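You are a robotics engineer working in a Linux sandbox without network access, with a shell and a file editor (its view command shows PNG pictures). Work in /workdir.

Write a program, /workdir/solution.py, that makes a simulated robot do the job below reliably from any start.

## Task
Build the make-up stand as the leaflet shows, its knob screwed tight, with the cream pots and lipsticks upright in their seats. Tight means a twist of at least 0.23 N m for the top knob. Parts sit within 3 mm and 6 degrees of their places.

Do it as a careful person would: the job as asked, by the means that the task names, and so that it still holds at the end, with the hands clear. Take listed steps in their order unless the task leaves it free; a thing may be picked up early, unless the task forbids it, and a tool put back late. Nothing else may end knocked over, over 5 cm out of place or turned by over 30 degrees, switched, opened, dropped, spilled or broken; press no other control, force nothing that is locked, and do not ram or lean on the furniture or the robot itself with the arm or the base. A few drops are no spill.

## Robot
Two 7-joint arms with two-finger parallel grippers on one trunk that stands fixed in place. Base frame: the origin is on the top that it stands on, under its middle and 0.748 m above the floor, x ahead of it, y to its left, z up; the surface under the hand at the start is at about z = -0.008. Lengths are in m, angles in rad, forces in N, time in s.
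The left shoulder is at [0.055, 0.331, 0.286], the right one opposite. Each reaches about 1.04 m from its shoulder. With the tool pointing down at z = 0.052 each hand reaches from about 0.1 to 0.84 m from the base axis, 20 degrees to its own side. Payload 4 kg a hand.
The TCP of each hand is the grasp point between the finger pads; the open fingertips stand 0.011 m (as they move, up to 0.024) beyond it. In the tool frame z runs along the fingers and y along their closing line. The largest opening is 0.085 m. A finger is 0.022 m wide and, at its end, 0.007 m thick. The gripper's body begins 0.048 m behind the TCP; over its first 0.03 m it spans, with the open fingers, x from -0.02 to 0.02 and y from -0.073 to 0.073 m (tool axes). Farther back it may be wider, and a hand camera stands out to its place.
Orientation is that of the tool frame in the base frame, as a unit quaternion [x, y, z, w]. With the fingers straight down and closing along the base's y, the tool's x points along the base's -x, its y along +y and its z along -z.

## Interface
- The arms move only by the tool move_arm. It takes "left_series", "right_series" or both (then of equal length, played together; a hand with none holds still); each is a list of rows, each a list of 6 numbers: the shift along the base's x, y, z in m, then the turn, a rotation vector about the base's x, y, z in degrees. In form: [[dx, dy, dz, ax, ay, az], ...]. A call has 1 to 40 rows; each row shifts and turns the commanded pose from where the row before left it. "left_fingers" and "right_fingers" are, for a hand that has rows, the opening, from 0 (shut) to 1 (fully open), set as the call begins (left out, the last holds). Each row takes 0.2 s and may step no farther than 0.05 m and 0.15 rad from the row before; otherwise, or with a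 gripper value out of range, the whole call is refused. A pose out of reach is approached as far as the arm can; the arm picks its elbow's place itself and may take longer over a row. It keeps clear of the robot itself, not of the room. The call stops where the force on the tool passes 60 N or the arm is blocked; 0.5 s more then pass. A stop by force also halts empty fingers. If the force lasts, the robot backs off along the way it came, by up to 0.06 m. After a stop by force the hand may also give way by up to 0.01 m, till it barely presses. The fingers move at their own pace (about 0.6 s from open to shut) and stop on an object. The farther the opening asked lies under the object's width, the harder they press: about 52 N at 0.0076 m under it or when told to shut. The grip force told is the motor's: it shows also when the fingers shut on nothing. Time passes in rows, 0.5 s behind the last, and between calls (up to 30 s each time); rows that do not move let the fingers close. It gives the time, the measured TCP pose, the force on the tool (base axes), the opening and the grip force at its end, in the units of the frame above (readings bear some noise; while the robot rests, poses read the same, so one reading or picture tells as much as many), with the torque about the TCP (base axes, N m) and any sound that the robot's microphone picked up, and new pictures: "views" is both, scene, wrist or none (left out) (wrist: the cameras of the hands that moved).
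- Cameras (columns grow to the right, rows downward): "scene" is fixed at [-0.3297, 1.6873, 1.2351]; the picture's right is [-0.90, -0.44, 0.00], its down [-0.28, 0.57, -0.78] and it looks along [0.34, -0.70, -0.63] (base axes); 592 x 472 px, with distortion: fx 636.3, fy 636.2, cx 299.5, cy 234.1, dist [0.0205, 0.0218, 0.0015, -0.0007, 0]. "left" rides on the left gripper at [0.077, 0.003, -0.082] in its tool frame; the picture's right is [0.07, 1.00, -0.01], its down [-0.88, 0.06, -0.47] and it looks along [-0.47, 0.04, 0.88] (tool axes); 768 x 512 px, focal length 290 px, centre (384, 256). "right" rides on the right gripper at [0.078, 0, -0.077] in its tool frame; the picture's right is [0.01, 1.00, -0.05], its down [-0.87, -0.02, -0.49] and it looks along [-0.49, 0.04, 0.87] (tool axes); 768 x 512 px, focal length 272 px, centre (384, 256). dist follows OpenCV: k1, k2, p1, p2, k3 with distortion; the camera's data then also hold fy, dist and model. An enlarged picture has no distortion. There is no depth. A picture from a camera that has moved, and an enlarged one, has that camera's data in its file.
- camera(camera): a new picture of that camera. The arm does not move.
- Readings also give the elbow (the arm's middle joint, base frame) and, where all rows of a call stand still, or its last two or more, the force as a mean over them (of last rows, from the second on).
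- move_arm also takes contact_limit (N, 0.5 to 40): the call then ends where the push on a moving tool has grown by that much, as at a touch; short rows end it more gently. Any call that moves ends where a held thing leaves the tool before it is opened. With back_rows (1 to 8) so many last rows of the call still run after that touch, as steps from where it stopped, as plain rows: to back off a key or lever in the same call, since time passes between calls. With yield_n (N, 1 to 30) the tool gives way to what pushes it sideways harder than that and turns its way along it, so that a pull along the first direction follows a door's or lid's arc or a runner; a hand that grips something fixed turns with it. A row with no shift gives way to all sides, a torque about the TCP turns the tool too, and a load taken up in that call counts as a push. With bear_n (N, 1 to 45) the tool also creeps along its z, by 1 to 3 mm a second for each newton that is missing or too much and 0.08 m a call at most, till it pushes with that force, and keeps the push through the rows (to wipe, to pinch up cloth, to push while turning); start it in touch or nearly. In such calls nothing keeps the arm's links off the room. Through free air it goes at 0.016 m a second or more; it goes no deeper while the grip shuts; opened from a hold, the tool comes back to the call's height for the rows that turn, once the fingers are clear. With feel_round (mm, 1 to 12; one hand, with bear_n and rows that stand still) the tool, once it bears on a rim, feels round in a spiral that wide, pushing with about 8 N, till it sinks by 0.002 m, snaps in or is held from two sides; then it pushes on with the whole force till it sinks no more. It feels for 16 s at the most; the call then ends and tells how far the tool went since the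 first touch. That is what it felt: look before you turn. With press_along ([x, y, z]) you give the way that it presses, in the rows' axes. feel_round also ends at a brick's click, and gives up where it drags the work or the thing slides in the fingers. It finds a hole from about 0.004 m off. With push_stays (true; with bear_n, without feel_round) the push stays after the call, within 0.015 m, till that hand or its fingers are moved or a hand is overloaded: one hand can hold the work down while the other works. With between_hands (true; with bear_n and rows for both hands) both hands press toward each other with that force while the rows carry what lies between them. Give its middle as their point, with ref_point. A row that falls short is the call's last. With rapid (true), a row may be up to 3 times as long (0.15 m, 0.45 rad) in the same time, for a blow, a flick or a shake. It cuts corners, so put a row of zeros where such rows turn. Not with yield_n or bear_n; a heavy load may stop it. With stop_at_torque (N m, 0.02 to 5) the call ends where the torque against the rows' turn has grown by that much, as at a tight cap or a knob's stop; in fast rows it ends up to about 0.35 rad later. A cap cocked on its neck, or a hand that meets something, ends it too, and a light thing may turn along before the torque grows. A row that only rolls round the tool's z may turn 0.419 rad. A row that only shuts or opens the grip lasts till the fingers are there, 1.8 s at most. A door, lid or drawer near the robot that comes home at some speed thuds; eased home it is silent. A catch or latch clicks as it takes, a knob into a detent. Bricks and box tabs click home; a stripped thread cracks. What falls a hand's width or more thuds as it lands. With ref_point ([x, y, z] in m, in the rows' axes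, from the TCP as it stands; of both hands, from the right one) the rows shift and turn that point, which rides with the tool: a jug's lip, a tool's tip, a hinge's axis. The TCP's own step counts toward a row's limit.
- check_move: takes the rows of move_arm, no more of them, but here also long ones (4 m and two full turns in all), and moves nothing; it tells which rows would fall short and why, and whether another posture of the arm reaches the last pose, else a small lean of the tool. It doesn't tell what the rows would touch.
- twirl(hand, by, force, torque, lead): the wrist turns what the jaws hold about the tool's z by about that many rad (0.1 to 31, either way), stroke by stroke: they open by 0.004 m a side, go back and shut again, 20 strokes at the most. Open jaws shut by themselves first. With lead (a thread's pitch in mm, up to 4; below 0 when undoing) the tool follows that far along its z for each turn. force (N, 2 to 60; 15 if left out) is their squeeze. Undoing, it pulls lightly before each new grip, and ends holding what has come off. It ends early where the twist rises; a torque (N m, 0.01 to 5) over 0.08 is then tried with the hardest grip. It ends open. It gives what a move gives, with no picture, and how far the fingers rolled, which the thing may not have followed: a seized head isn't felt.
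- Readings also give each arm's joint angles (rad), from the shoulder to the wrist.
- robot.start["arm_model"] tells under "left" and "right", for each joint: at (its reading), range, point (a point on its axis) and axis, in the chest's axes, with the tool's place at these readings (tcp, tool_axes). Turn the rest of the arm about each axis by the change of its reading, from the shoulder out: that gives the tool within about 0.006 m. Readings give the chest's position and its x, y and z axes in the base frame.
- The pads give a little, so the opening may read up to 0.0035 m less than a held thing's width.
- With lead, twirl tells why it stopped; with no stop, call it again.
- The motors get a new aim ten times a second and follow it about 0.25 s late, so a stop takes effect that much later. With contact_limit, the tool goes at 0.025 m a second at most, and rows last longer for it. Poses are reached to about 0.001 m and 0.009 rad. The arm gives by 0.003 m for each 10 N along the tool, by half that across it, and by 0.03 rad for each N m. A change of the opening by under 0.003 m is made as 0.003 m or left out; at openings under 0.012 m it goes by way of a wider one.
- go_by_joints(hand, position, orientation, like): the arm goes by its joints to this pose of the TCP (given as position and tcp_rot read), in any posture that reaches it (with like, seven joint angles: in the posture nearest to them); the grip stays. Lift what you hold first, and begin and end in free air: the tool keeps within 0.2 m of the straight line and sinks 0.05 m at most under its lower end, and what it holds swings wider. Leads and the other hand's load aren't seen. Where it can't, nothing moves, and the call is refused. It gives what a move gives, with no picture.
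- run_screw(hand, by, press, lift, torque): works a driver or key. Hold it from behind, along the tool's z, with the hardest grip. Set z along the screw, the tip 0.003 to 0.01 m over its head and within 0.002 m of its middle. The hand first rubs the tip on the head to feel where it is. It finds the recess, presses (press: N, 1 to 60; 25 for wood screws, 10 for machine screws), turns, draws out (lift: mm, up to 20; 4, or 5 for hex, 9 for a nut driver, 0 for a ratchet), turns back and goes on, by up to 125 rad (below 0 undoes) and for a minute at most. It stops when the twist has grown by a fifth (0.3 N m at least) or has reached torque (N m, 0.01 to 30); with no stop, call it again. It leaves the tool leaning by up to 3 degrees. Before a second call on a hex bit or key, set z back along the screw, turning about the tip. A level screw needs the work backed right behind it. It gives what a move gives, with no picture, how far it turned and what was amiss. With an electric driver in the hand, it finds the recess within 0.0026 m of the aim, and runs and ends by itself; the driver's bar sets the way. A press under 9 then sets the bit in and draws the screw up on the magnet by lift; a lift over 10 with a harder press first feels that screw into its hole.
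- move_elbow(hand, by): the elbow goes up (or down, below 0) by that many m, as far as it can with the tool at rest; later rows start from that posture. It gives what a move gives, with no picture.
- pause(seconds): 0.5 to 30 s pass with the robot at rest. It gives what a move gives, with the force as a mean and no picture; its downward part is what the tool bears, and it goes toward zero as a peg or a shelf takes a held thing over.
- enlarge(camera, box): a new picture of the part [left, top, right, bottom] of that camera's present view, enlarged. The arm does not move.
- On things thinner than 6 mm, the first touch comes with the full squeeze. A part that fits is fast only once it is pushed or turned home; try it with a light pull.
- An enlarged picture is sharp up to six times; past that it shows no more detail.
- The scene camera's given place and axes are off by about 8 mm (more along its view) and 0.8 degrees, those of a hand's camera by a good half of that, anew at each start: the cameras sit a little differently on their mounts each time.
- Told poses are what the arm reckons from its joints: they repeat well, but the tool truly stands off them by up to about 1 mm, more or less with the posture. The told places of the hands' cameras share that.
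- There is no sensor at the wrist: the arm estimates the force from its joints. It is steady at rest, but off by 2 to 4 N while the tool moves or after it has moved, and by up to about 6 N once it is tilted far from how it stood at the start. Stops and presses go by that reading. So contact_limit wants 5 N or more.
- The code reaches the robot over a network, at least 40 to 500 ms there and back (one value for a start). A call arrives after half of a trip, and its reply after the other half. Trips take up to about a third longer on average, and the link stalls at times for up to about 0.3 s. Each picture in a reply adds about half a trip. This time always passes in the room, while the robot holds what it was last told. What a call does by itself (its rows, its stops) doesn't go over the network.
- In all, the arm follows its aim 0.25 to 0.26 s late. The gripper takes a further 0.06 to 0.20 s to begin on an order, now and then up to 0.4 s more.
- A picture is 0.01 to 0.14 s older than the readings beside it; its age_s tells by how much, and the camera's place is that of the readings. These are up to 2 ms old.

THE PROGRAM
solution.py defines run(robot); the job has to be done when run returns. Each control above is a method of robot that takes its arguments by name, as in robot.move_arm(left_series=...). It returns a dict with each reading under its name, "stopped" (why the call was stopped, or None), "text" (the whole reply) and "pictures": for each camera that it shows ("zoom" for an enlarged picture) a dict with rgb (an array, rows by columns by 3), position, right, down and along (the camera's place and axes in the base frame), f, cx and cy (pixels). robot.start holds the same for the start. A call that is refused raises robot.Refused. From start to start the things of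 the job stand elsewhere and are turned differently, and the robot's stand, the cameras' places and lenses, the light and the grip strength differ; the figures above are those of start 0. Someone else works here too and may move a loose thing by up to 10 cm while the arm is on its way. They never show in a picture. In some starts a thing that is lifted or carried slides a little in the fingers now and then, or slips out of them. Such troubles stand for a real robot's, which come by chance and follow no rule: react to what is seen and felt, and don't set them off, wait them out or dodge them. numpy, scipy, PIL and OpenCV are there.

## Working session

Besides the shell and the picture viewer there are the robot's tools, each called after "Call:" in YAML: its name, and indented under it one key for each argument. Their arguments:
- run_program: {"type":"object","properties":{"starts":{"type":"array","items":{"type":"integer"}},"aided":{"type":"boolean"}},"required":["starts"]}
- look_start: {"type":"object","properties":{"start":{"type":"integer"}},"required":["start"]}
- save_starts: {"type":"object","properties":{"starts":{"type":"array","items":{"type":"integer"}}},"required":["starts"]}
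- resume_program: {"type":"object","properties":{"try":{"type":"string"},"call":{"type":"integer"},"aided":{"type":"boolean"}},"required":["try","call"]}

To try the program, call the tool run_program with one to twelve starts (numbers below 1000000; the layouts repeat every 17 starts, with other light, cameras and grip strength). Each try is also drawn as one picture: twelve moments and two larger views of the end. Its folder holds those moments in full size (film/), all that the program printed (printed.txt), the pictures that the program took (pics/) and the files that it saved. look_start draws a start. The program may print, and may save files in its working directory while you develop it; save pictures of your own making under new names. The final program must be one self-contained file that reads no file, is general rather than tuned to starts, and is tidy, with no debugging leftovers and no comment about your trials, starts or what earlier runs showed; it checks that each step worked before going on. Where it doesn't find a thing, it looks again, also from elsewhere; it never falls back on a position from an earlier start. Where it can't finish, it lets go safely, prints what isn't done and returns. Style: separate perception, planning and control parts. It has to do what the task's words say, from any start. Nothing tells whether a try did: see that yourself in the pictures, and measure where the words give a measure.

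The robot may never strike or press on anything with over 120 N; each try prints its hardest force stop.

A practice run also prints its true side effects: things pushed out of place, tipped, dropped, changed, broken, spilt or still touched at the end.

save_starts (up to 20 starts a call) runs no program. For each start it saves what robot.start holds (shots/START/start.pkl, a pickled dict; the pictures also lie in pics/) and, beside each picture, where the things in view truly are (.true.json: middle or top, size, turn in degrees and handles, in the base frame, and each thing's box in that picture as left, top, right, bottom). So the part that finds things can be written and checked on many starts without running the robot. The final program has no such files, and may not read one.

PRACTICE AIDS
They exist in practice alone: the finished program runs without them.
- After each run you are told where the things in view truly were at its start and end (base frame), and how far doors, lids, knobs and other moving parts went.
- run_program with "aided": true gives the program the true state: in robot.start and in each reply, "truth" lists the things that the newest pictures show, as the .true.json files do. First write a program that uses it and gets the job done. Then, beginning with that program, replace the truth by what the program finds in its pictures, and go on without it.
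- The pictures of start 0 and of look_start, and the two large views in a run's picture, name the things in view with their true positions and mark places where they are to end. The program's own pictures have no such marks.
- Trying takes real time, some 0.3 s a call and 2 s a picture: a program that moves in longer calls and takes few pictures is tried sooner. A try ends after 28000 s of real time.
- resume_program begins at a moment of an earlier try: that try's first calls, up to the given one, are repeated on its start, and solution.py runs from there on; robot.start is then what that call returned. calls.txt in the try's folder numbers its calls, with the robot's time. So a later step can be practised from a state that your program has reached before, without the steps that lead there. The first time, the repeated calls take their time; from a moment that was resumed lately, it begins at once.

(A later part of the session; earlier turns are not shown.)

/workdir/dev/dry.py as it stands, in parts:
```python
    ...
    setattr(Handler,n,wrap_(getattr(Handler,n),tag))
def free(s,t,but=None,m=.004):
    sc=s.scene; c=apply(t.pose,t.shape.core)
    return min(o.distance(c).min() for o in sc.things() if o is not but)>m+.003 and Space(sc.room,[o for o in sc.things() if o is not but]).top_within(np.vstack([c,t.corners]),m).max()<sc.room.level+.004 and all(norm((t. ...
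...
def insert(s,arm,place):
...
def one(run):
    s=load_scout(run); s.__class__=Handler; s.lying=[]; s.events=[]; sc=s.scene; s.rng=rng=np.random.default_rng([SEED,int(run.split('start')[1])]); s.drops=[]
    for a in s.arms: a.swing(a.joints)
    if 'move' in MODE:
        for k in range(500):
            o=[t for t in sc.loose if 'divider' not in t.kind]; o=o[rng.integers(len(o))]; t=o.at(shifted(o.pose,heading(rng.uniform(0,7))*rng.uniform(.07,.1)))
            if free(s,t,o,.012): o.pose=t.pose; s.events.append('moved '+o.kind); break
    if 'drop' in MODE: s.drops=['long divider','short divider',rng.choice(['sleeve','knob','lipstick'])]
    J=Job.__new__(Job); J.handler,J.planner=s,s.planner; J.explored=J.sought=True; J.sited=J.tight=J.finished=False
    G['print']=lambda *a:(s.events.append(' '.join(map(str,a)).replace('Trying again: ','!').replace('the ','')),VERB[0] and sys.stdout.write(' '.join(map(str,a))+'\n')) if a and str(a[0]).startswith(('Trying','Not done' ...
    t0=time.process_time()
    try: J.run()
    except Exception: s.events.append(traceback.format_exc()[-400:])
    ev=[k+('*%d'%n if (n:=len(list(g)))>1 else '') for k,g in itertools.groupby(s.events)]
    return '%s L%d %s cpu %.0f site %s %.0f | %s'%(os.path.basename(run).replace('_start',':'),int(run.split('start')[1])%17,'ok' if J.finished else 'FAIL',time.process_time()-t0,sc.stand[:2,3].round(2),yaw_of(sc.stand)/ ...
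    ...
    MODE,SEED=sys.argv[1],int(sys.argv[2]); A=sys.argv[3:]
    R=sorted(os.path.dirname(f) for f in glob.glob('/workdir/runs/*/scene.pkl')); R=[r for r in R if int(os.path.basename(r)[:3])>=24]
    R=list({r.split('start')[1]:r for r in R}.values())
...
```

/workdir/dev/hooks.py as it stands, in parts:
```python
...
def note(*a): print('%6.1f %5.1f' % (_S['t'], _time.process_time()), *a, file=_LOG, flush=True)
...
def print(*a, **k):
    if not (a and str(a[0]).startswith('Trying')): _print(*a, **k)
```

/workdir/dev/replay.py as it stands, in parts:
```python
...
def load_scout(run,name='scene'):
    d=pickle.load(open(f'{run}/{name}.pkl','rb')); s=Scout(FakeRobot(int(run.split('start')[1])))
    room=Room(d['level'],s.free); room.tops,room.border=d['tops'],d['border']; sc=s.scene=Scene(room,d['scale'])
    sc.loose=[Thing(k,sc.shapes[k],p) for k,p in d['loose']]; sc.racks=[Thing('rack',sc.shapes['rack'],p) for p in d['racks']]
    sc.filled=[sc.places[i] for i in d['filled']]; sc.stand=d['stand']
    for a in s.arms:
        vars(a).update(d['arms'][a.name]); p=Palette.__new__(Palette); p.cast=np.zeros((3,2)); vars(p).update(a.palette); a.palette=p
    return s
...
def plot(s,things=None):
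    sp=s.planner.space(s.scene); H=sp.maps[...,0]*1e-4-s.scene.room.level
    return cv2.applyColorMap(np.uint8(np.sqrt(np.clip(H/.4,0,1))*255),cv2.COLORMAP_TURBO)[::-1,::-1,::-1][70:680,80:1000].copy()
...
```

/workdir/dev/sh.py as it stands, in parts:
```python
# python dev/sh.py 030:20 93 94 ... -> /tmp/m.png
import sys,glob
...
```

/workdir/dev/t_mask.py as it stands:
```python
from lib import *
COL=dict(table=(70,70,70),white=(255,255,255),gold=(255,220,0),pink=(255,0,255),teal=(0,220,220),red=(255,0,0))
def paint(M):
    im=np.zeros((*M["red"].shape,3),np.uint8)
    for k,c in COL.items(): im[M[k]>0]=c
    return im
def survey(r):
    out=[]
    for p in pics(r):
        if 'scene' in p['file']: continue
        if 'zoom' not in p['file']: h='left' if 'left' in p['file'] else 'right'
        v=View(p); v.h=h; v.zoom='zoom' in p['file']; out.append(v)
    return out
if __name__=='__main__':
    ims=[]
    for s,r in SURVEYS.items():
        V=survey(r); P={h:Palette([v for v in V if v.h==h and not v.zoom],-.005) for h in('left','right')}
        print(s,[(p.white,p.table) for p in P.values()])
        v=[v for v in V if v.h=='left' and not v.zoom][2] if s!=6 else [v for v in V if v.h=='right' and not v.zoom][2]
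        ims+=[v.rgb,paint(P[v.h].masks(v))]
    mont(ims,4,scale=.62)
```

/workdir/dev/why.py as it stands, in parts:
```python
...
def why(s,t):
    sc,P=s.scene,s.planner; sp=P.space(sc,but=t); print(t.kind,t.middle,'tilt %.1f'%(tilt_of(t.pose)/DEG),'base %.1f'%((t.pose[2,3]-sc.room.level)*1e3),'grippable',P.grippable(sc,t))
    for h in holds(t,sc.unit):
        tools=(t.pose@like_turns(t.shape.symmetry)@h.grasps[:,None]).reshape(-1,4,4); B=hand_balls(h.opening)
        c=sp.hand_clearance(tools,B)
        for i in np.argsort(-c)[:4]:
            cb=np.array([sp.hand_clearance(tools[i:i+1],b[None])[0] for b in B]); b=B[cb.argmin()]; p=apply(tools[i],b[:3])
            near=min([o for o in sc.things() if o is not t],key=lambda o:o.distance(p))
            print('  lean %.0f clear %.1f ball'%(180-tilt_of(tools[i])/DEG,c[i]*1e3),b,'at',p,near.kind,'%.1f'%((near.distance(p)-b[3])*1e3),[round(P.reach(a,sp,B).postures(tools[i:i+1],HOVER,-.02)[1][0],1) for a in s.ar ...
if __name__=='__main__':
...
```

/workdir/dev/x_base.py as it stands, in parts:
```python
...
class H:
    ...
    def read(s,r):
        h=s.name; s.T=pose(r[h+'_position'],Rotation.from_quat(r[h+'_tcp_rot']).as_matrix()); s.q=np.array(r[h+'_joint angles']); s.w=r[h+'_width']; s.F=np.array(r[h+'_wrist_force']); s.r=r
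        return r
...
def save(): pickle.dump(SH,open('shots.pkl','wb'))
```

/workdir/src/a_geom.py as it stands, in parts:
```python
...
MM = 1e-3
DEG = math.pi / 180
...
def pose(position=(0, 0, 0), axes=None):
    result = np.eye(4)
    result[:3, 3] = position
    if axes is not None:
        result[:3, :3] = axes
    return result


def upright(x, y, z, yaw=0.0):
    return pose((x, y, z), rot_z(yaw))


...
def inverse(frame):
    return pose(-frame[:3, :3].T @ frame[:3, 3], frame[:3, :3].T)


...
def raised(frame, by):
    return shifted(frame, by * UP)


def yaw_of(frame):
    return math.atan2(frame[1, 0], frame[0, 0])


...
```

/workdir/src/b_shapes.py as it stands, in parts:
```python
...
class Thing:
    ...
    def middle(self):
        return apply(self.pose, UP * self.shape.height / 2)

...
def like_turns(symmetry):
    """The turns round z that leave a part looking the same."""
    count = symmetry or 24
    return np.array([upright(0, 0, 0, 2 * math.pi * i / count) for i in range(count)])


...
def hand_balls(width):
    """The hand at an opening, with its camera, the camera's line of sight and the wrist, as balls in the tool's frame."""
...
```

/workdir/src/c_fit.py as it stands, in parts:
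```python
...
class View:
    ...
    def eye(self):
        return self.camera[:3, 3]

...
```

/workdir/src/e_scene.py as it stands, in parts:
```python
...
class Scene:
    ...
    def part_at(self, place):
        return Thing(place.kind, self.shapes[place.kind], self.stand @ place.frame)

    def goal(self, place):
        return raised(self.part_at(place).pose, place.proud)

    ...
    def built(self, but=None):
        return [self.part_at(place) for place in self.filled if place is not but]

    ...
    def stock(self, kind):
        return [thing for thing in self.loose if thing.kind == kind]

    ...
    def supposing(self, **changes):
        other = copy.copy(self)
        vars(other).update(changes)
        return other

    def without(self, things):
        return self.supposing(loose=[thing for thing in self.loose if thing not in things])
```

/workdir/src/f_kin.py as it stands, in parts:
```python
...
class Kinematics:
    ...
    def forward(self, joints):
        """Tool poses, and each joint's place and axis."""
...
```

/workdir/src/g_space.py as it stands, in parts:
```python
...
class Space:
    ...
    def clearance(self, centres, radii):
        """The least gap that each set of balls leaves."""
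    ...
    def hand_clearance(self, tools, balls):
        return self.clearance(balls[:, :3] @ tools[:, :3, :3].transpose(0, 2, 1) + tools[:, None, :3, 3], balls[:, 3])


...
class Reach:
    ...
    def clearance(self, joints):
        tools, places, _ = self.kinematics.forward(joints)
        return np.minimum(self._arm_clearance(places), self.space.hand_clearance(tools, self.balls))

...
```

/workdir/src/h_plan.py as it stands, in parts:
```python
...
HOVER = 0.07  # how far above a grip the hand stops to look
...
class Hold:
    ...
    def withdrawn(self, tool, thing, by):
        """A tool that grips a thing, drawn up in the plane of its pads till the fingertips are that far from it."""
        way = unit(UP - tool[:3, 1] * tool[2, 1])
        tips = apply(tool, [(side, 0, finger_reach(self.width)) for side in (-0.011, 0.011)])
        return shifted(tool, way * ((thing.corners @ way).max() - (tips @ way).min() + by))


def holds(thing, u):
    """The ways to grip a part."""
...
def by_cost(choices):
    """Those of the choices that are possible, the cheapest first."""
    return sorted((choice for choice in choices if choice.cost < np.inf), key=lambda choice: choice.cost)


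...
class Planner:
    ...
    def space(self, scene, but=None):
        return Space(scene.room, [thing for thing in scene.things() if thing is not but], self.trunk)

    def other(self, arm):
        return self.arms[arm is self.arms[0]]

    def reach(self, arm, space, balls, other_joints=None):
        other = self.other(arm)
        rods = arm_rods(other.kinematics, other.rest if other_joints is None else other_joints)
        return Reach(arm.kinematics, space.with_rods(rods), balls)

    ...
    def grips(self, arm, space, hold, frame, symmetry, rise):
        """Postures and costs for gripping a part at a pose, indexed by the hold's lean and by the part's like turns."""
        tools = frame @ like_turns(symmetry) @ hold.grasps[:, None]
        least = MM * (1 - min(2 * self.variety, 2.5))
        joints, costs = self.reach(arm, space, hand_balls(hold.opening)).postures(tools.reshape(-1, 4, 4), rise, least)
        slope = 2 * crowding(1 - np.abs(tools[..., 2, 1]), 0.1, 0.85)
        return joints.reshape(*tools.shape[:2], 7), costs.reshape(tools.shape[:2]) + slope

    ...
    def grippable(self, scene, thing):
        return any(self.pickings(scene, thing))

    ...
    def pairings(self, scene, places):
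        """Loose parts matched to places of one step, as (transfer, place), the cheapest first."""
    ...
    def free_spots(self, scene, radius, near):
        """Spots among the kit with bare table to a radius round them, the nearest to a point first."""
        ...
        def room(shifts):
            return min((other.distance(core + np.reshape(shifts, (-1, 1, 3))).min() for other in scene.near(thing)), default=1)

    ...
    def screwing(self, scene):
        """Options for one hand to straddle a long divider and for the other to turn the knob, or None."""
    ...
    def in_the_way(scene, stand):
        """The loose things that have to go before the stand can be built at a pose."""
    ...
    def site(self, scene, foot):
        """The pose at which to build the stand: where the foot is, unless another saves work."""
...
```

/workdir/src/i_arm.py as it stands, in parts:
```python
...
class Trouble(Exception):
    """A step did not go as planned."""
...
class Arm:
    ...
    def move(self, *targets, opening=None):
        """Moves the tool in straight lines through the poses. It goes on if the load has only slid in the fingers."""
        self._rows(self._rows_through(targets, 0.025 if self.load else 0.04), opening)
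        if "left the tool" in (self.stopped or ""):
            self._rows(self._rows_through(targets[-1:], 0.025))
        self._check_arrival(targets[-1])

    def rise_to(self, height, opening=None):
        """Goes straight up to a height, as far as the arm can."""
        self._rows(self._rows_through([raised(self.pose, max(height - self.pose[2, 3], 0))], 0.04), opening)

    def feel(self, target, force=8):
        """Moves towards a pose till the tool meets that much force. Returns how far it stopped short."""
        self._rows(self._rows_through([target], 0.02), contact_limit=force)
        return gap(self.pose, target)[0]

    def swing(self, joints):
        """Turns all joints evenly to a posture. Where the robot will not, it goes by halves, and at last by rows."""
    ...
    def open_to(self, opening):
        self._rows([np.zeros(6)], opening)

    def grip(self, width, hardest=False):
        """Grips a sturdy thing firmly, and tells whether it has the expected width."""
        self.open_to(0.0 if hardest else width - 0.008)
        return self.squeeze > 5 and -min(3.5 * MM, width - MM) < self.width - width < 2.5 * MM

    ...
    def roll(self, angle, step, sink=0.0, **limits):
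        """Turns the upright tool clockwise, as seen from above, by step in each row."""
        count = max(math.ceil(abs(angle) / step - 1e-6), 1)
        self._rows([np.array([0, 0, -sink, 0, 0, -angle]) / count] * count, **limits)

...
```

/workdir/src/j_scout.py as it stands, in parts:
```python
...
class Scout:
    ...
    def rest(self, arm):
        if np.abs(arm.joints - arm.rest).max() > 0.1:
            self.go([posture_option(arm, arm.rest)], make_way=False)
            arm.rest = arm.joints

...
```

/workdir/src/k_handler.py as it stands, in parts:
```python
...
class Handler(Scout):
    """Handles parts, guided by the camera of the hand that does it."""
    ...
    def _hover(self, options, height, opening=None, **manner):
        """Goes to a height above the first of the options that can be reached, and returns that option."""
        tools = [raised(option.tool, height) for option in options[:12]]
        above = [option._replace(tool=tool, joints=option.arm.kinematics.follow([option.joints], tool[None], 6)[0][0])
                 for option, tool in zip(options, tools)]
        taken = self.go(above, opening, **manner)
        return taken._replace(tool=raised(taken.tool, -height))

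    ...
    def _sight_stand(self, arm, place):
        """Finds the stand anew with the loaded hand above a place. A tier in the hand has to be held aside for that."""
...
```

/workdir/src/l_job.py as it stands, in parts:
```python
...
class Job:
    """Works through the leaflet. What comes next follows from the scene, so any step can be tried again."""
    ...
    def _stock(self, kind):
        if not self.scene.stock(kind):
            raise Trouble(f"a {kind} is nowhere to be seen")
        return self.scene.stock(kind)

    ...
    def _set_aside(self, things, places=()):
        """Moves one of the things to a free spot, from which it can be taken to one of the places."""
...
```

```bash
cd /workdir/dev && python dry.py plain 0 033:26 2>&1 | grep -v "^site" | cut -c1-200 | grep -B3 -A3 "no route\|Trying" | head -50; sed -n '/^def hand_shape/,$p' ../src/b_shapes.py
```

```text
INSERT left knob 16
DOWN knob 0 0 off [ 0.  0. -1.  0. -0. -0.]
LEFT knob off [0. 0. 0. 0. 0. 0.]
no route left [ 1.534  0.693 -0.001  2.066  0.73   0.95   0.397] [-1.049 -0.068  0.002  1.448  0.     1.762  0.004]
Trying again: no arm can get to where it is needed.
TROUBLE no arm can get to where it is needed
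no route left [ 1.534  0.693 -0.001  2.066  0.73   0.95   0.397] [-1.049 -0.068  0.002  1.448  0.     1.762  0.004]
Trying again: no arm can get to where it is needed.
TROUBLE no arm can get to where it is needed
no route left [ 1.534  0.693 -0.001  2.066  0.73   0.95   0.397] [-1.049 -0.068  0.002  1.448  0.     1.762  0.004]
Trying again: no arm can get to where it is needed.
TROUBLE no arm can get to where it is needed
no route left [ 1.534  0.693 -0.001  2.066  0.73   0.95   0.397] [-1.049 -0.068  0.002  1.448  0.     1.762  0.004]
Trying again: no arm can get to where it is needed.
TROUBLE no arm can get to where it is needed
no route left [ 1.534  0.693 -0.001  2.066  0.73   0.95   0.397] [-1.049 -0.068  0.002  1.448  0.     1.762  0.004]
Trying again: no arm can get to where it is needed.
TROUBLE no arm can get to where it is needed
PICK left lipstick [0.137 0.058 0.024] cost 0.5 lean 10
INSERT left lipstick 17
def hand_shape(width, pad=0.0):
    """What a hand's camera sees of the gripper at an opening, in the tool's frame and thickened by pad."""
    def block(half_x, inner, outer, back, front, side, lean=0.0):
        frame = pose((0, side * (inner + outer) / 2, (back + front) / 2), rot_x(side * lean))
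        half_z = (front - back) / 2 / math.cos(lean) + pad
        return Solid((half_x + pad, (outer - inner) / 2 + pad), -half_z, half_z, frame)

    half, tip = width / 2, finger_reach(width)
    solids = [Solid(0.038 + pad, -0.14, -0.1), block(0.02, -0.042, 0.042, -0.1, -0.06, 1),
              block(0.017, -0.022, 0.022, -0.07, -0.047, 1)]
    for side in (-1, 1):
        solids += [block(0.011, half, half + 0.007, tip - 0.0375, tip, side),
                   block(0.008, half + 0.003, half + 0.013, tip - 0.04, tip - 0.006, side),
                   block(0.014, half + 0.003, half + 0.031, tip - 0.057, tip - 0.037, side)]
        lean = math.atan2(0.0057 - half, tip + 0.033)
        solids += [block(0.0195, half / 2 + 0.003, half / 2 + 0.017, -0.078, tip - 0.038, side, lean),
                   block(0.014, half / 2 + 0.017, half / 2 + 0.05, -0.085, tip - 0.05, side, lean + 0.45)]
    return Shape("black", 1, [], solids)


def packed(low, high, radius):
    """Balls, as rows of x, y, z and radius, that cover a box."""
    low, high = np.sort([low, high], axis=0)
    inset = np.minimum(0.8 * radius, (high - low) / 2)
    rows = [np.linspace(a, b, math.ceil((b - a) / (1.2 * radius) - 1e-6) + 1) for a, b in zip(low + inset, high - inset)]
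    return np.array([(*centre, radius) for centre in itertools.product(*rows)])


@functools.lru_cache(64)
def hand_balls(width):
    """The hand at an opening, with its camera, the camera's line of sight and the wrist, as balls in the tool's frame."""
    half, tip = width / 2, finger_reach(width)
    links = 0.062 + 0.33 * half
    finger = np.vstack([packed((-0.011, half, tip - 0.007), (0.011, half + 0.007, tip), 0.004),
                        packed((-0.011, half, tip - 0.04), (0.011, half + 0.013, tip - 0.006), 0.007),
                        packed((-0.014, half + 0.003, tip - 0.06), (0.014, half + 0.031, tip - 0.037), 0.013),
                        packed((-0.02, 0.022, -0.08), (0.02, links, tip - 0.056), 0.018)])
    return np.vstack([finger, finger * [1, -1, 1, 1],
                      packed((-0.02, -0.022, -0.07), (0.02, 0.022, -0.048), 0.014),
                      packed((-0.02, -0.045, -0.1), (0.02, 0.045, -0.065), 0.025),
                      packed((-0.055, -0.017, -0.119), (-0.031, 0.017, -0.082), 0.015),
                      packed((0.065, -0.021, -0.114), (0.098, 0.021, -0.083), 0.016),
                      packed((0.03, -0.045, -0.163), (0.082, 0.045, -0.12), 0.027),
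                      np.linspace((0.035, 0, -0.032, 0.006), (0.063, 0, -0.066, 0.008), 4),
                      [(0, 0, z, radius) for z, radius in zip(np.linspace(-0.125, -0.31, 6), np.linspace(0.044, 0.06, 6))]])


def thing_balls(thing):
    """Balls that cover a thing."""
    shape = thing.shape
    radius = max(min(*shape.half, shape.height / 2, 0.015), 0.006) * 1.25
    balls = packed((*-shape.half, 0), (*shape.half, shape.height), radius)
    balls = balls[shape.distance(balls[:, :3]) < radius]
    return np.c_[apply(thing.pose, balls[:, :3]), balls[:, 3]]
```

```bash
cd /workdir/dev && cat > /tmp/e.py <<'E'
import sys; sys.path.insert(0,'/workdir/dev'); from ed import sub
sub('j_scout',
("""            if make_way:
                self.rest(other)
""","""            if make_way:
                self._make_way_for(arm)
"""),
("""    def shift(self, arm, shifts):""",'''    def _make_way_for(self, arm):
        """Takes the other arm to its rest. If this one hems it in, this one goes first."""
        try:
            self.rest(self.planner.other(arm))
        except NoRoute:
            self.rest(arm)
            self.rest(self.planner.other(arm))

    def shift(self, arm, shifts):'''))
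E
python /tmp/e.py
cat > tmp.py <<'E'
import dry
from dry import *
dry.MODE,dry.SEED='plain',0; VERB[0]=False
run='/workdir/runs/'+sys.argv[1].replace(':','_start')
_sa=Job._set_aside
def sa(J,things,places=()):
    try: return _sa(J,things,places)
    except NoRoute:
        s=J.handler; sc=s.scene; P=s.planner; w=sys.stdout.write
        w('scale %.3f stand %s\n'%(sc.unit*1e3,sc.stand[:2,3]))
        for t in things:
            for h in holds(t,sc.unit)[:1]:
              for a in s.arms:
                w('%s %s %s pick %s\n'%(t.kind,t.middle,a.name,P.grips(a,P.space(sc,but=t),h,t.pose,t.shape.symmetry,HOVER)[1].min(1).round(1)))
                for p in places: w('   place %s %s\n'%(sc.part_at(p).middle,P.grips(a,P.space(sc,but=t),h,sc.goal(p),t.shape.symmetry,HOVER)[1].min(1).round(1)))
              for p in places: w('   hand clearance %s\n'%((P.space(sc,but=t).hand_clearance((sc.goal(p)@like_turns(t.shape.symmetry)@h.grasps[:,None]).reshape(-1,4,4),hand_balls(h.opening))*1e3).round(1)))
        w('spots %s\n'%np.round(P.free_spots(sc.without([t]),t.shape.radius,t.middle),2)[:,:2].tolist())
        from PIL import Image; Image.fromarray(plot(s)).save('/tmp/m.png'); sys.exit()
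Job._set_aside=sa
sys.stdout.write(dry.one(run)+'\n')
E
for r in 032:35 032:25 030:19 024:206; do python tmp.py $r; done
```

```text
scale 1.068 stand [0.3 0. ]
short divider [ 0.243 -0.248  0.015] left pick [inf inf inf inf inf inf inf inf inf]
   place [ 0.268 -0.032  0.151] [0.4 0.1 0.2 0.4 0.5 0.4 0.2 0.1 1.2]
short divider [ 0.243 -0.248  0.015] right pick [inf inf inf inf inf inf inf inf inf]
   place [ 0.268 -0.032  0.151] [1.5 1.1 0.3 0.4 0.5 0.5 0.5 0.4 1.4]
   hand clearance [ 7.5 10.8  7.4 10.1  7.2  9.   7.   7.8  6.7  6.7  7.8  7.   9.   7.2 10.1  7.4 10.8  3.7]
spots [[0.4, -0.21], [0.43, -0.3], [0.43, -0.39], [0.34, -0.27], [0.52, -0.36], [0.34, -0.36], [0.16, 0.15], [0.43, 0.15], [0.43, 0.24], [0.52, 0.27], [0.16, 0.24], [0.43, 0.33]]
scale 0.949 stand [0.4  0.32]
short divider [0.219 0.131 0.008] left pick [inf inf inf inf inf inf inf inf inf]
   place [0.372 0.348 0.129] [1.1 1.  0.6 0.6 0.9 0.6 0.6 0.7 0.7]
short divider [0.219 0.131 0.008] right pick [inf inf inf inf inf inf inf inf inf]
   place [0.372 0.348 0.129] [1.3 inf inf inf inf inf inf inf 1.3]
   hand clearance [5.8 7.3 6.  7.2 5.5 7.9 5.2 6.7 4.9 4.9 6.7 5.2 7.9 5.5 7.2 6.  7.3 5.8]
spots [[0.31, 0.12], [0.16, 0.06], [0.16, -0.03], [0.4, 0.12], [0.49, 0.12], [0.52, 0.03], [0.4, 0.51], [0.58, 0.12], [0.49, 0.48], [0.34, 0.57], [0.16, 0.33], [0.46, 0.57]]
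scale 1.039 stand [0.28 0.12]
short divider [ 0.257 -0.108  0.015] left pick [inf inf inf inf inf inf inf inf inf]
   place [0.28  0.164 0.148] [0.8 0.7 0.5 0.5 0.6 0.5 0.5 0.4 1.1]
short divider [ 0.257 -0.108  0.015] right pick [inf inf inf inf inf inf inf inf inf]
   place [0.28  0.164 0.148] [0.4 0.4 0.5 0.5 0.6 0.4 0.4 0.4 1.1]
   hand clearance [ 7.5 10.5  7.4 10.1  7.2  9.   7.   7.8  6.7  6.7  7.8  7.   9.   7.2 10.1  7.4 10.5  3.9]
spots [[0.16, -0.09], [0.37, -0.12], [0.4, -0.03], [0.16, -0.21], [0.46, -0.09], [0.52, -0.15], [0.49, 0.0], [0.55, -0.06], [0.43, 0.27], [0.19, -0.3], [0.61, -0.15], [0.16, 0.27]]
scale 1.039 stand [0.28 0.12]
short divider [ 0.262 -0.11   0.013] left pick [inf inf inf inf inf inf inf inf inf]
   place [0.28  0.164 0.148] [0.8 0.7 0.5 0.5 0.6 0.5 0.5 0.4 1.1]
short divider [ 0.262 -0.11   0.013] right pick [inf inf inf inf inf inf inf inf inf]
   place [0.28  0.164 0.148] [0.4 0.4 0.5 0.5 0.6 0.4 0.4 0.4 1.1]
   hand clearance [ 7.4 10.5  7.4 10.1  7.2  9.   7.   7.8  6.7  6.7  7.8  7.   9.   7.2 10.1  7.4 10.5  3.9]
spots [[0.16, -0.09], [0.37, -0.12], [0.4, -0.03], [0.16, -0.21], [0.46, -0.12], [0.49, -0.03], [0.55, -0.15], [0.43, 0.27], [0.19, -0.3], [0.58, -0.06], [0.16, 0.27], [0.46, 0.42]]
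```

```bash
cd /workdir/dev && grep -a TROUBLE ../runs/032_start35/log.txt ../runs/032_start25/log.txt ../runs/030_start19/log.txt ../runs/024_start206/log.txt | cut -c1-140; cat > tmp.py <<'E'
from replay import *
for r in ('032:35','032:25','030:19','024:206'):
    s=load_scout('/workdir/runs/'+r.replace(':','_start')); sc=s.scene; P=s.planner
    for t in sc.stock('short divider'):
        s2=sc.supposing(loose=[t]); sp=P.space(s2,but=t); h=holds(t,sc.unit)[0]; b=hand_balls(h.opening)
        T=(t.pose@like_turns(2)@h.grasps[:,None]).reshape(-1,4,4); c=sp.hand_clearance(T,b); k=c.argmax()
        each=[sp.hand_clearance(T[k][None],x[None])[0] for x in b]
        print(r,(t.pose[:3,3]-[0,0,sc.room.level]),'up',(t.pose[2,:2]/DEG).round(1),'clear %.1f'%(c.max()*1e3),b[np.argmin(each)],P.grippable(s2,t))
E
python tmp.py; grep -n -i "rack" ../src/*.py | cut -c1-200; grep -n -A12 "def may_sit_askew" ../src/*.py
```

```text
../runs/032_start35/log.txt: 486.7 126.0 TROUBLE a knob is no longer where it was
../runs/032_start35/log.txt: 512.4 132.3 TROUBLE a knob is no longer where it was
../runs/032_start35/log.txt: 537.7 138.6 TROUBLE a knob is no longer where it was
../runs/032_start35/log.txt: 830.0 165.9 TROUBLE no hand has room to move the short divider
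../runs/032_start35/log.txt: 830.0 166.1 TROUBLE no hand has room to move the short divider
../runs/032_start35/log.txt: 830.0 166.2 TROUBLE no hand has room to move the short divider
../runs/032_start25/log.txt: 901.7 166.9 TROUBLE no hand has room to move the short divider
../runs/032_start25/log.txt: 901.7 167.1 TROUBLE no hand has room to move the short divider
../runs/032_start25/log.txt: 901.7 167.3 TROUBLE no hand has room to move the short divider
../runs/030_start19/log.txt: 350.8  72.6 TROUBLE the long divider slipped out of the fingers
../runs/030_start19/log.txt: 669.7  90.1 TROUBLE the sleeve slipped out of the fingers
../runs/030_start19/log.txt: 754.1  97.1 TROUBLE the sleeve slipped out of the fingers
../runs/030_start19/log.txt: 842.9 106.3 TROUBLE the short divider slipped out of the fingers
../runs/030_start19/log.txt: 916.6 115.4 TROUBLE the short divider slipped out of the fingers
../runs/024_start206/log.txt: 719.2 147.4 TROUBLE a long divider is no longer where it was
../runs/024_start206/log.txt:1185.0 174.4 TROUBLE no hand has room to move the short divider
../runs/024_start206/log.txt:1185.0 174.5 TROUBLE no hand has room to move the short divider
../runs/024_start206/log.txt:1185.0 174.5 TROUBLE no hand has room to move the short divider
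../runs/024_start206/log.txt:1185.0 174.5 TROUBLE no hand has room to move the short divider
../runs/024_start206/log.txt:1185.0 174.6 TROUBLE no hand has room to move the short divider
032:35 [0.288 0.339 0.005] up [ 1.  -3.3] clear 6.7 [-0.008 -0.011  0.021  0.004] True
032:35 [0.283 0.262 0.004] up [-0.5 -2.3] clear 6.3 [-0.008 -0.011  0.021  0.004] True
032:35 [ 0.245 -0.364  0.006] up [-0.1  0.4] clear 7.3 [-0.008 -0.011  0.021  0.004] True
032:35 [ 0.243 -0.248 -0.002] up [-0.3  0.1] clear 0.9 [-0.008  0.011  0.021  0.004] False
032:25 [0.175 0.225 0.005] up [0.5 1.8] clear 7.0 [-0.008  0.011  0.021  0.004] True
032:25 [ 0.219  0.13  -0.001] up [-0.2  2.5] clear 0.9 [-0.008  0.011  0.021  0.004] False
032:25 [0.19  0.191 0.001] up [0.4 4.2] clear 2.6 [-0.008  0.011  0.021  0.004] True
032:25 [0.206 0.165 0.005] up [1.3 0.3] clear 7.5 [-0.008 -0.011  0.021  0.004] True
030:19 [ 0.275 -0.073  0.005] up [0.8 1.7] clear 7.1 [-0.008 -0.011  0.021  0.004] True
030:19 [ 0.291 -0.044  0.006] up [-0.1  9.4] clear 6.1 [-0.008  0.011  0.021  0.004] True
030:19 [ 0.24  -0.138  0.006] up [-0.7  0.8] clear 8.0 [-0.008 -0.011  0.021  0.004] True
030:19 [ 0.257 -0.109 -0.002] up [-1.3  2.8] clear -0.1 [-0.008  0.011  0.021  0.004] False
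024:206 [ 0.276 -0.074  0.003] up [-0.8  1.6] clear 5.5 [-0.008  0.011  0.021  0.004] True
024:206 [ 0.294 -0.039  0.006] up [ 0.3 -0.5] clear 8.0 [-0.008  0.011  0.021  0.004] True
024:206 [ 0.241 -0.138  0.004] up [ 0.  -0.2] clear 6.7 [-0.008  0.011  0.021  0.004] True
024:206 [ 0.262 -0.11  -0.004] up [-1.3  1.6] clear -1.8 [-0.008  0.011  0.021  0.004] False
../src/b_shapes.py:180:            "rack": Shape("table", 2, [Solid((23 * u, 24 * u), 0, 16 * u)])}
../src/d_find.py:162:    """Dividers do so in their racks, and so may whatever does not stand upright."""
../src/d_find.py:176:    return "rack" not in (first.kind, second.kind) and norm(first.middle - second.middle) < first.shape.bound + second.shape.bound and any(
../src/e_scene.py:43:        self.loose, self.racks, self.filled, self.last_seen = [], [], [], []
../src/e_scene.py:68:        return self.loose + self.racks + self.built()
../src/e_scene.py:84:        """Adds a part. The rack under a divider is of the table's colour, so it is assumed rather than seen."""
../src/e_scene.py:92:            self.racks.append(Thing("rack", self.shapes["rack"], upright(*thing.middle[:2], self.room.level, yaw_of(thing.pose))))
../src/e_scene.py:93:            self.room.explain(self.racks[-1].corners)
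../src/h_plan.py:354:        return [thing for thing in scene.loose + scene.racks if
../src/h_plan.py:399:        spots = spots[self.space(scene.supposing(loose=[], racks=[])).top_within(spots, 0.09) < level + 0.004]
../src/d_find.py:161:def may_sit_askew(thing):
../src/d_find.py-162-    """Dividers do so in their racks, and so may whatever does not stand upright."""
../src/d_find.py-163-    return "divider" in thing.kind or tilt_of(thing.pose) > 0.1
../src/d_find.py-164-
../src/d_find.py-165-
../src/d_find.py-166-def loose_doubt(thing, shift):
../src/d_find.py-167-    """How far a part on the table may be from its pose."""
../src/d_find.py-168-    if may_sit_askew(thing):
../src/d_find.py-169-        return [shift, shift, 0.004, 0.1, 0.1, 0.1]
../src/d_find.py-170-    return [shift, shift, 0.0007, 0.004, 0.004, 0.1]
../src/d_find.py-171-
../src/d_find.py-172-
../src/d_find.py-173-def overlap(first, second):
```

```bash
cd /workdir/dev && python - <<'E'
import re
s=open('dry.py').read()
s=s.replace("    for a in s.arms: a.swing(a.joints)\n","    for a in s.arms: a.swing(a.joints)\n    for t in sc.loose:\n        if 'divider' in t.kind and not t.tipped: t.pose=raised(t.pose,max(sc.room.level+4*MM-t.pose[2,3],0))\n")
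open('dry.py','w').write(s)
E
cat > tmp.py <<'E'
from replay import *
s=load_scout('/workdir/runs/026_start221'); sc=s.scene; P=s.planner
print(sc.unit)
G=Job.run.__globals__; L=[]
G['note']=lambda *a:L.append(a)
P.site(sc,sc.stock('foot')[0])
d={}
for a,b in zip(L,L[1:]):
    if a[0]=='site fails at' and b[0]=='site': d.setdefault(tuple(b[1][:2].round(2).tolist()),[]).append('%s%d'%(a[1][:2],a[3]))
print('; '.join('%s %s'%(k,' '.join(v)) for k,v in d.items()))
from PIL import Image; Image.fromarray(plot(s)).save('/tmp/m.png')
E
python tmp.py
```

```text
0.00100389836402264
(0.54, -0.02) lo2 lo3 lo3 lo3; (0.26, 0.42) lo3 lo3 lo3 lo2; (0.36, 0.32) lo2 lo3 lo2 lo3; (0.26, 0.5) lo2 lo3 lo3 lo3; (0.32, 0.38) lo3 lo2 po3 lo2; (0.36, 0.38) lo2 po2 lo2 lo2; (0.46, 0.32) lo3 lo2 lo2 lo2; (0.3, 0.42) lo3 po3 lo3 lo2; (0.34, 0.42) lo3 po3 lo3 lo2; (0.24, 0.46) lo2 lo3 lo3 lo2; (0.28, 0.46) lo3 lo3 lo3 lo2; (0.32, 0.46) lo3 lo3 lo3 lo2; (0.38, 0.44) lo2 lo3 lo2 lo3; (0.4, 0.34) lo2 lo2 lo3 lo3; (0.3, 0.5) lo3 lo3 lo3 po3; (0.4, 0.38) lo2 lo2 lo2 lo3; (0.44, 0.36) lo3 lo2 lo3 lo2; (0.44, 0.4) lo3 lo2 lo3 lo2; (0.36, 0.48) lo3 lo3 lo2 lo3; (0.46, 0.44) lo3 lo2 lo2 lo2; (0.4, 0.48) lo3 lo2 lo3 lo3; (0.44, 0.5) lo3 lo2 lo2 lo3; (0.42, 0.44) lo3 lo2 lo3 lo3
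```

View /tmp/m.png

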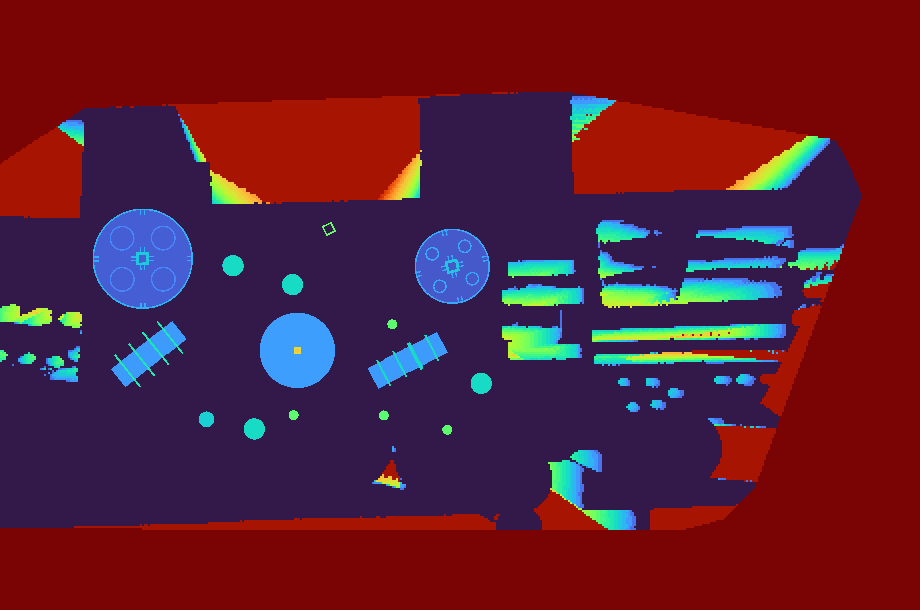

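```bash
cd /workdir/dev && cat > tmp.py <<'E'
from replay import *
def detail(P,scene,stand):
    cleared=P.in_the_way(scene,stand); out=['clear%d'%len(cleared)]
    scene=scene.without(cleared+scene.stock('foot')).supposing(stand=stand,filled=scene.steps[0])
    for places in scene.steps[1:]:
        kind,served=places[0].kind,[p for _,p in P.pairings(scene,places)]; n=len(scene.stock(kind))
        scene=scene.without(scene.stock(kind)).supposing(filled=scene.filled+places)
        out.append('%s %d/%d g%d'%(kind[:7],len(served),n,sum(P.grippable(scene,scene.part_at(p)) for p in places)))
        if places[0].proud: out.append('screw %s'%bool(P.screwing(scene)))
    return ', '.join(out)
for r in ('026:221','041:51','024:204','024:203','026:220','034:42','041:59','026:227'):
    s=load_scout('/workdir/runs/'+r.replace(':','_start')); sc=s.scene; P=s.planner; f=sc.stock('foot')[0]
    print(r,f.middle[:2],detail(P,sc,f.pose))
    if int(r[4:])%17==0:
      for sp,y in (((.32,.38),0),((.32,.38),45),((.26,.42),45),((.36,.32),0)): print('   ',sp,y,detail(P,sc,upright(*sp,sc.room.level,y*DEG)))
E
python tmp.py
```

```text
026:221 [0.258 0.444] clear1, large t 1/1 g1, long di 2/4 g3, pot 3/3 g3, sleeve 1/1 g1, small t 1/1 g1, short d 4/4 g4, knob 1/1 g1, screw True, lipstic 4/4 g4
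    (0.32, 0.38) 0 clear1, large t 1/1 g1, long di 3/4 g3, pot 3/3 g4, sleeve 1/1 g1, small t 1/1 g1, short d 3/4 g4, knob 1/1 g1, screw False, lipstic 4/4 g4
    (0.32, 0.38) 45 clear1, large t 1/1 g1, long di 2/4 g3, pot 3/3 g3, sleeve 1/1 g1, small t 1/1 g1, short d 3/4 g4, knob 1/1 g1, screw True, lipstic 4/4 g4
    (0.26, 0.42) 45 clear0, large t 1/1 g1, long di 3/4 g3, pot 3/4 g3, sleeve 1/1 g1, small t 1/1 g1, short d 4/4 g4, knob 1/1 g1, screw True, lipstic 4/4 g4
    (0.36, 0.32) 0 clear1, large t 1/1 g1, long di 2/4 g3, pot 4/4 g4, sleeve 1/1 g1, small t 1/1 g1, short d 4/4 g4, knob 1/1 g1, screw True, lipstic 3/3 g4
041:51 [0.258 0.446] clear1, large t 1/1 g1, long di 3/4 g3, pot 3/3 g3, sleeve 1/1 g1, small t 1/1 g1, short d 4/4 g4, knob 1/1 g1, screw True, lipstic 4/4 g4
    (0.32, 0.38) 0 clear1, large t 1/1 g1, long di 3/4 g3, pot 3/3 g4, sleeve 1/1 g1, small t 1/1 g1, short d 3/4 g4, knob 1/1 g1, screw False, lipstic 4/4 g4
    (0.32, 0.38) 45 clear1, large t 1/1 g1, long di 2/4 g3, pot 3/3 g3, sleeve 1/1 g1, small t 1/1 g1, short d 3/4 g4, knob 1/1 g1, screw True, lipstic 4/4 g4
    (0.26, 0.42) 45 clear0, large t 1/1 g1, long di 3/4 g3, pot 3/4 g3, sleeve 1/1 g1, small t 1/1 g1, short d 3/4 g4, knob 1/1 g1, screw True, lipstic 4/4 g4
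    (0.36, 0.32) 0 clear1, large t 1/1 g1, long di 2/4 g3, pot 4/4 g4, sleeve 1/1 g1, small t 1/1 g1, short d 4/4 g4, knob 1/1 g1, screw True, lipstic 3/3 g4
024:204 [0.258 0.446] clear1, large t 1/1 g1, long di 3/4 g3, pot 3/3 g3, sleeve 1/1 g1, small t 1/1 g1, short d 4/4 g4, knob 1/1 g1, screw True, lipstic 4/4 g4
    (0.32, 0.38) 0 clear2, large t 1/1 g1, long di 3/4 g3, pot 3/3 g4, sleeve 1/1 g1, small t 1/1 g1, short d 3/4 g4, knob 1/1 g1, screw True, lipstic 3/3 g4
    (0.32, 0.38) 45 clear2, large t 1/1 g1, long di 2/4 g3, pot 3/3 g3, sleeve 1/1 g1, small t 1/1 g1, short d 3/4 g4, knob 1/1 g1, screw True, lipstic 3/3 g4
    (0.26, 0.42) 45 clear0, large t 1/1 g1, long di 3/4 g3, pot 3/4 g3, sleeve 1/1 g1, small t 1/1 g1, short d 3/4 g4, knob 1/1 g1, screw True, lipstic 4/4 g4
    (0.36, 0.32) 0 clear1, large t 1/1 g1, long di 3/4 g4, pot 4/4 g4, sleeve 1/1 g1, small t 1/1 g1, short d 4/4 g4, knob 1/1 g1, screw True, lipstic 3/3 g4
024:203 [0.333 0.455] clear1, large t 1/1 g1, long di 3/4 g3, pot 3/4 g3, sleeve 1/1 g1, small t 1/1 g1, short d 4/4 g4, knob 1/1 g1, screw True, lipstic 3/3 g4
026:220 [0.332 0.454] clear1, large t 1/1 g1, long di 3/4 g3, pot 4/4 g4, sleeve 1/1 g1, small t 1/1 g1, short d 4/4 g4, knob 1/1 g1, screw True, lipstic 3/3 g4
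034:42 [0.412 0.388] clear0, large t 1/1 g1, long di 3/4 g3, pot 3/4 g3, sleeve 1/1 g1, small t 1/1 g1, short d 4/4 g4, knob 1/1 g1, screw True, lipstic 4/4 g4
041:59 [0.412 0.388] clear0, large t 1/1 g1, long di 4/4 g4, pot 3/4 g3, sleeve 1/1 g1, small t 1/1 g1, short d 4/4 g4, knob 1/1 g1, screw True, lipstic 3/4 g4
026:227 [ 0.313 -0.161] clear0, large t 1/1 g1, long di 3/4 g4, pot 4/4 g4, sleeve 1/1 g1, small t 1/1 g1, short d 4/4 g4, knob 1/1 g1, screw True, lipstic 4/4 g4
```

```bash
cd /workdir/dev && cat > /tmp/e.py <<'E'
import sys; sys.path.insert(0,'/workdir/dev'); from ed import sub
sub('h_plan',
("""    def screwing(self, scene):""",'''    def turning(self, scene, places):
        """An option to grip the bare post, and an angle that turns places on the large tier to where they can be filled; or None."""
        if not places or places[0].carrier.kind != "large tier":
            return None
        hold = holds(scene.built()[0], scene.unit)[0]
        space, balls = self.space(scene.supposing(filled=scene.filled[1:])), hand_balls(hold.opening)
        tools = scene.stand @ like_turns(4) @ hold.grasps[hold.costs.argmin()]
        options, choices = by_cost(option for arm in self.arms for option in self.options(arm, space, tools, balls, HOVER)), []
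        for angles in np.radians([(90, 90), (-90, -90), (180, -180)]):
            pairs = self.pairings(scene.supposing(stand=scene.stand @ upright(0, 0, 0, angles[0])), places)
            for option, angle in itertools.product(options if pairs else [], set(angles)):
                way = option.arm.kinematics.rolled(option.joints, np.linspace(0, angle, 13))
                if option.arm.kinematics.margins(way)[:, 6].min() > 0.2 and self.reach(option.arm, space, balls).clearance(way).min() > 5 * MM:
                    choices.append((option.cost + abs(angle) + sum(transfer.cost - 10 for transfer, _ in pairs), option, angle))
        return min(choices, key=lambda choice: choice[0])[1:] if choices else None

    def screwing(self, scene):'''),
("""            extra += (len(scene.stock(kind)) - len(served)) * (3 if "divider" in kind else 1.2)
            scene = scene.without(scene.stock(kind)).supposing(filled=scene.filled + places)
            if extra >= most or not all(self.grippable(scene, scene.part_at(place)) for place in places if place not in served) or \\
""","""            others = [place for place in places if place not in served]
            turning = self.turning(scene.supposing(filled=scene.filled + served), others)
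            extra += (len(scene.stock(kind)) - len(served)) * (0.7 if turning else 3 if "divider" in kind else 1.2)
            scene = scene.without(scene.stock(kind)).supposing(filled=scene.filled + places)
            if extra >= most or not (turning or all(self.grippable(scene, scene.part_at(place)) for place in others)) or \\
"""))
sub('f_kin',("""    def margins(self, joints):""",'''    def rolled(self, joints, angles):
        """The postures with the upright tool turned anticlockwise by the angles, as seen from above."""
        return joints + np.outer(angles, np.eye(7)[6]) * np.sign(self.forward(joints[None])[2][0, 6, 2])

    def margins(self, joints):'''))
sub('k_handler',("""    def _straddle(self, option):""",'''    def turn_stand(self, option, angle):
        """Turns the stand on the spot by its post."""
        scene, arm = self.scene, option.arm
        hold, grasp = holds(scene.built()[0], scene.unit)[0], inverse(scene.stand) @ option.tool
        note("TURN", arm.name, angle / DEG, option.cost)  #dev
        self._hover([option], HOVER, hold.opening)
        self._sight_stand(arm, scene.knob_place)
        scene.stand_sure = False
        arm.move(hold.withdrawn(scene.stand @ grasp, scene.built()[0], 0.003))
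        if arm.feel(scene.stand @ grasp) > 3 * MM or not arm.grip(hold.width):
            raise Trouble("the fingers did not get hold of the post")
        arm.roll(-angle, 0.08)
        scene.stand = upright(*scene.stand[:3, 3], yaw_of(arm.pose @ inverse(grasp)))
        arm.open_to(hold.opening)
        arm.rise_to(arm.pose[2, 3] + HOVER)

    def _straddle(self, option):'''))
sub('l_job',("""        else:
            return self._set_aside(self._stock(kind), places)""","""        elif turning := self.planner.turning(self.scene, places):
            return self.handler.turn_stand(*turning)
        else:
            return self._set_aside(self._stock(kind), places)"""))
E
python /tmp/e.py; python - <<'E'
s=open('dry.py').read()
s=s.replace("def free(s,t,","_turn=Handler.turn_stand\nHandler.turn_stand=lambda s,o,a:(s.events.append('turn%d'%round(a/DEG)),_turn(s,o,a))\nArm.roll=lambda s,a,st:s.swing(s.kinematics.rolled(s.joints,[-a])[0])\ndef free(s,t,")
open('dry.py','w').write(s)
E
timeout 570 python dry.py plain 0 L0 L6 L8 L16
```

```text
024:203 L16 ok cpu 38 site [0.3  0.42] 90 | down:foot turn-90
024:204 L0 ok cpu 28 site [0.26 0.45] 2 | down:pot turn-90 turn90
026:212 L8 ok cpu 21 site [0.41 0.39] 36 | down:lipst turn-90
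026:220 L16 ok cpu 29 site [0.33 0.45] 87 | down:lipst turn-90
026:221 L0 ok cpu 32 site [0.26 0.42] 0 | down:foot turn-90
026:227 L6 ok cpu 16 site [ 0.31 -0.16] 35 | down:long
031:23 L6 ok cpu 15 site [ 0.31 -0.16] 25 | 
032:25 L8 ok cpu 23 site [0.4  0.32] 45 | down:foot
033:40 L6 ok cpu 15 site [ 0.31 -0.16] 30 | 
034:42 L8 ok cpu 33 site [0.41 0.39] 30 | down:lipst turn-90*2
036:229 L8 ok cpu 24 site [0.4  0.32] 45 | down:foot
041:51 L0 ok cpu 29 site [0.26 0.45] 1 | down:pot turn-90 turn90
041:57 L6 ok cpu 15 site [ 0.31 -0.16] 39 | 
041:59 L8 ok cpu 35 site [0.4  0.32] 0 | down:foot turn-90
```

```bash
cd /workdir/dev && (python dry.py move 1 > /tmp/dry_move1.txt 2>&1 &); cd ..; grep -a "TIGHT " runs/041_*/log.txt | cut -c1-150; for s in 49 52 57 58 59 60; do echo "== $s"; grep -a "TROUBLE\|HAND OVER\|SHOVE\|SET DOWN\|END" runs/041_start$s/log.txt | awk '{$2="";print}' | cut -c1-100 | sed 's/TROUBLE the/!/; s/slipped out of the fingers/slip/; s/\] cost.*//' | tr '\n' ';'; echo; done
```

```text
runs/041_start49/log.txt:1371.2 107.1 TIGHT [0.36 0.25 0.48 0.49]
runs/041_start52/log.txt:1610.6 112.0 TIGHT [ 0.12  0.24  0.21  0.58 -0.07  0.51  0.69]
runs/041_start57/log.txt:1590.5 141.4 TIGHT [0.38 0.35 0.51]
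runs/041_start58/log.txt:1533.8 122.7 TIGHT [ 0.135 -0.025  0.155  0.165  0.035  0.49   0.46   0.26 ]
runs/041_start59/log.txt:2216.2 232.1 TIGHT [ 0.32 -0.1   0.52  0.59  0.63]
runs/041_start60/log.txt:1631.0 132.7 TIGHT [0.04  0.05  0.    0.1   0.195 0.335 0.465 0.555]
== 49
185.7  SET DOWN left pot [ 0.4 0.09 -0.008];268.8  ! long divider slip;365.2  ! long divider slip;478.5  ! long divider is no longer where it was;505.2  ! long divider needs another grip than it seemed to;523.5  HAND OVER left [0.55 0.074 0.175;599.8  ! pot needs another grip than it seemed to;863.1  ! short divider slip;941.0  ! short divider slip;1040.2  HAND OVER right [ 0.396 -0.332 0.181;1129.0  HAND OVER left [0.206 0.094 0.177;1517.5  END True;
== 52
209.8  SET DOWN right sleeve [ 0.19 0.15 -0.001];238.5  SET DOWN right foot [ 0.3 0. -0.001];290.0  SET DOWN right pot [ 0.16 0.24 -0.001];377.5  ! long divider slip;461.6  ! long divider slip;544.4  HAND OVER right [0.453 0.228 0.178;665.1  HAND OVER right [0.373 0.147 0.178;1022.5  ! short divider slip;1108.5  ! short divider slip;1197.9  HAND OVER right [0.437 0.237 0.191;1290.9  HAND OVER left [ 0.363 -0.194 0.188;1753.2  END True;
== 57
409.2  ! long divider slip;496.5  ! long divider slip;637.0  HAND OVER right [ 0.609 -0.427 0.181;976.7  ! short divider slip;1094.2  ! short divider slip;1196.8  HAND OVER left [ 0.498 -0.223 0.179;1292.7  HAND OVER left [ 0.498 -0.283 0.179;1748.0  END True;
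== 58
229.9  SET DOWN left pot [ 0.22 -0.15 -0.005];256.6  SET DOWN left foot [ 0.38 0. -0.005];342.9  ! long divider slip;421.6  ! long divider slip;505.6  ! fingers did not get hold of the long divider;515.2  ! long divider is no longer where it was;551.5  HAND OVER left [0.425 0.186 0.099;625.9  HAND OVER right [0.428 0.199 0.108;941.7  ! short divider slip;982.1  ! short divider slip;1058.3  ! short divider slip;1187.6  ! short divider slip;1224.5  HAND OVER left [ 0.404 -0.225 0.181;1669.2  END True;
== 59
290.1  SET DOWN left foot [ 0.4 0.32 -0.007];392.6  ! long divider slip;495.2  ! long divider slip;570.8  HAND OVER left [0.569 0.064 0.163;670.8  SHOVE left long divider [ 0.052 -0.03 0. ] [0.034 0.001 0.016];740.6  SHOVE left long divider [ 0.058 -0.016 0. ] [ 0.033 -0.004 0.019];771.5  SHOVE left long divider [0.06 0. 0. ] [ 0.033 -0.003 0.025];815.1  SET DOWN left long divider [ 0.37 0.66 -0.007];903.3  ! fingers did not get hold of the long divider;925.2  ! fingers did not get hold of the long divider;949.4  ! fingers did not get hold of the long divider;982.2  SHOVE left long divider [0.052 0.03 0. ] [0.025 0.003 0.018];992.0  ! fingers did not get hold of the long divider;1030.2  HAND OVER left [0.404 0.613 0.186;1394.8  ! short divider slip;1497.3  ! short divider slip;1631.8  HAND OVER right [0.305 0.148 0.185;1732.0  ! short divider needs another grip than it seemed to;1764.2  ! short divider needs another grip than it seemed to;1787.1  ! fingers did not get hold of the short divider;1830.1  SHOVE right short divider [-0.052 -0.03 0. ] [0.02 0.002 0.017];1840.0  ! fingers did not get hold of the short divider;1882.0  HAND OVER right [0.385 0.12 0.178;2389.1  END True;
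== 60
310.7  ! long divider slip;403.2  ! long divider slip;503.0  HAND OVER left [0.448 0.272 0.172;599.9  HAND OVER right [ 0.348 -0.166 0.169;612.1  ! left arm did not get where it was sent: stopped (right hand): the held thing left;612.1  SET DOWN right long divider [ 0.31 -0.13 -0.009];612.1  SET DOWN right long divider [ 0.296 -0.136 -0.009];612.1  SET DOWN right long divider [ 0.29 -0.15 -0.009];623.3  ! long divider slip;670.3  ! long divider needs another grip than it seemed to;701.2  ! long divider needs another grip than it seemed to;727.2  ! long divider needs another grip than it seemed to;766.9  SET DOWN right long divider [ 0.296 -0.136 0.028];1110.6  ! short divider slip;1211.5  ! short divider slip;1638.3  TROUBLE no arm can get to where it is needed;1638.3  TROUBLE no arm can get to where it is needed;1638.3  TROUBLE no arm can get to where it is needed;1638.3  TROUBLE no arm can get to where it is needed;1796.5  END True;
```

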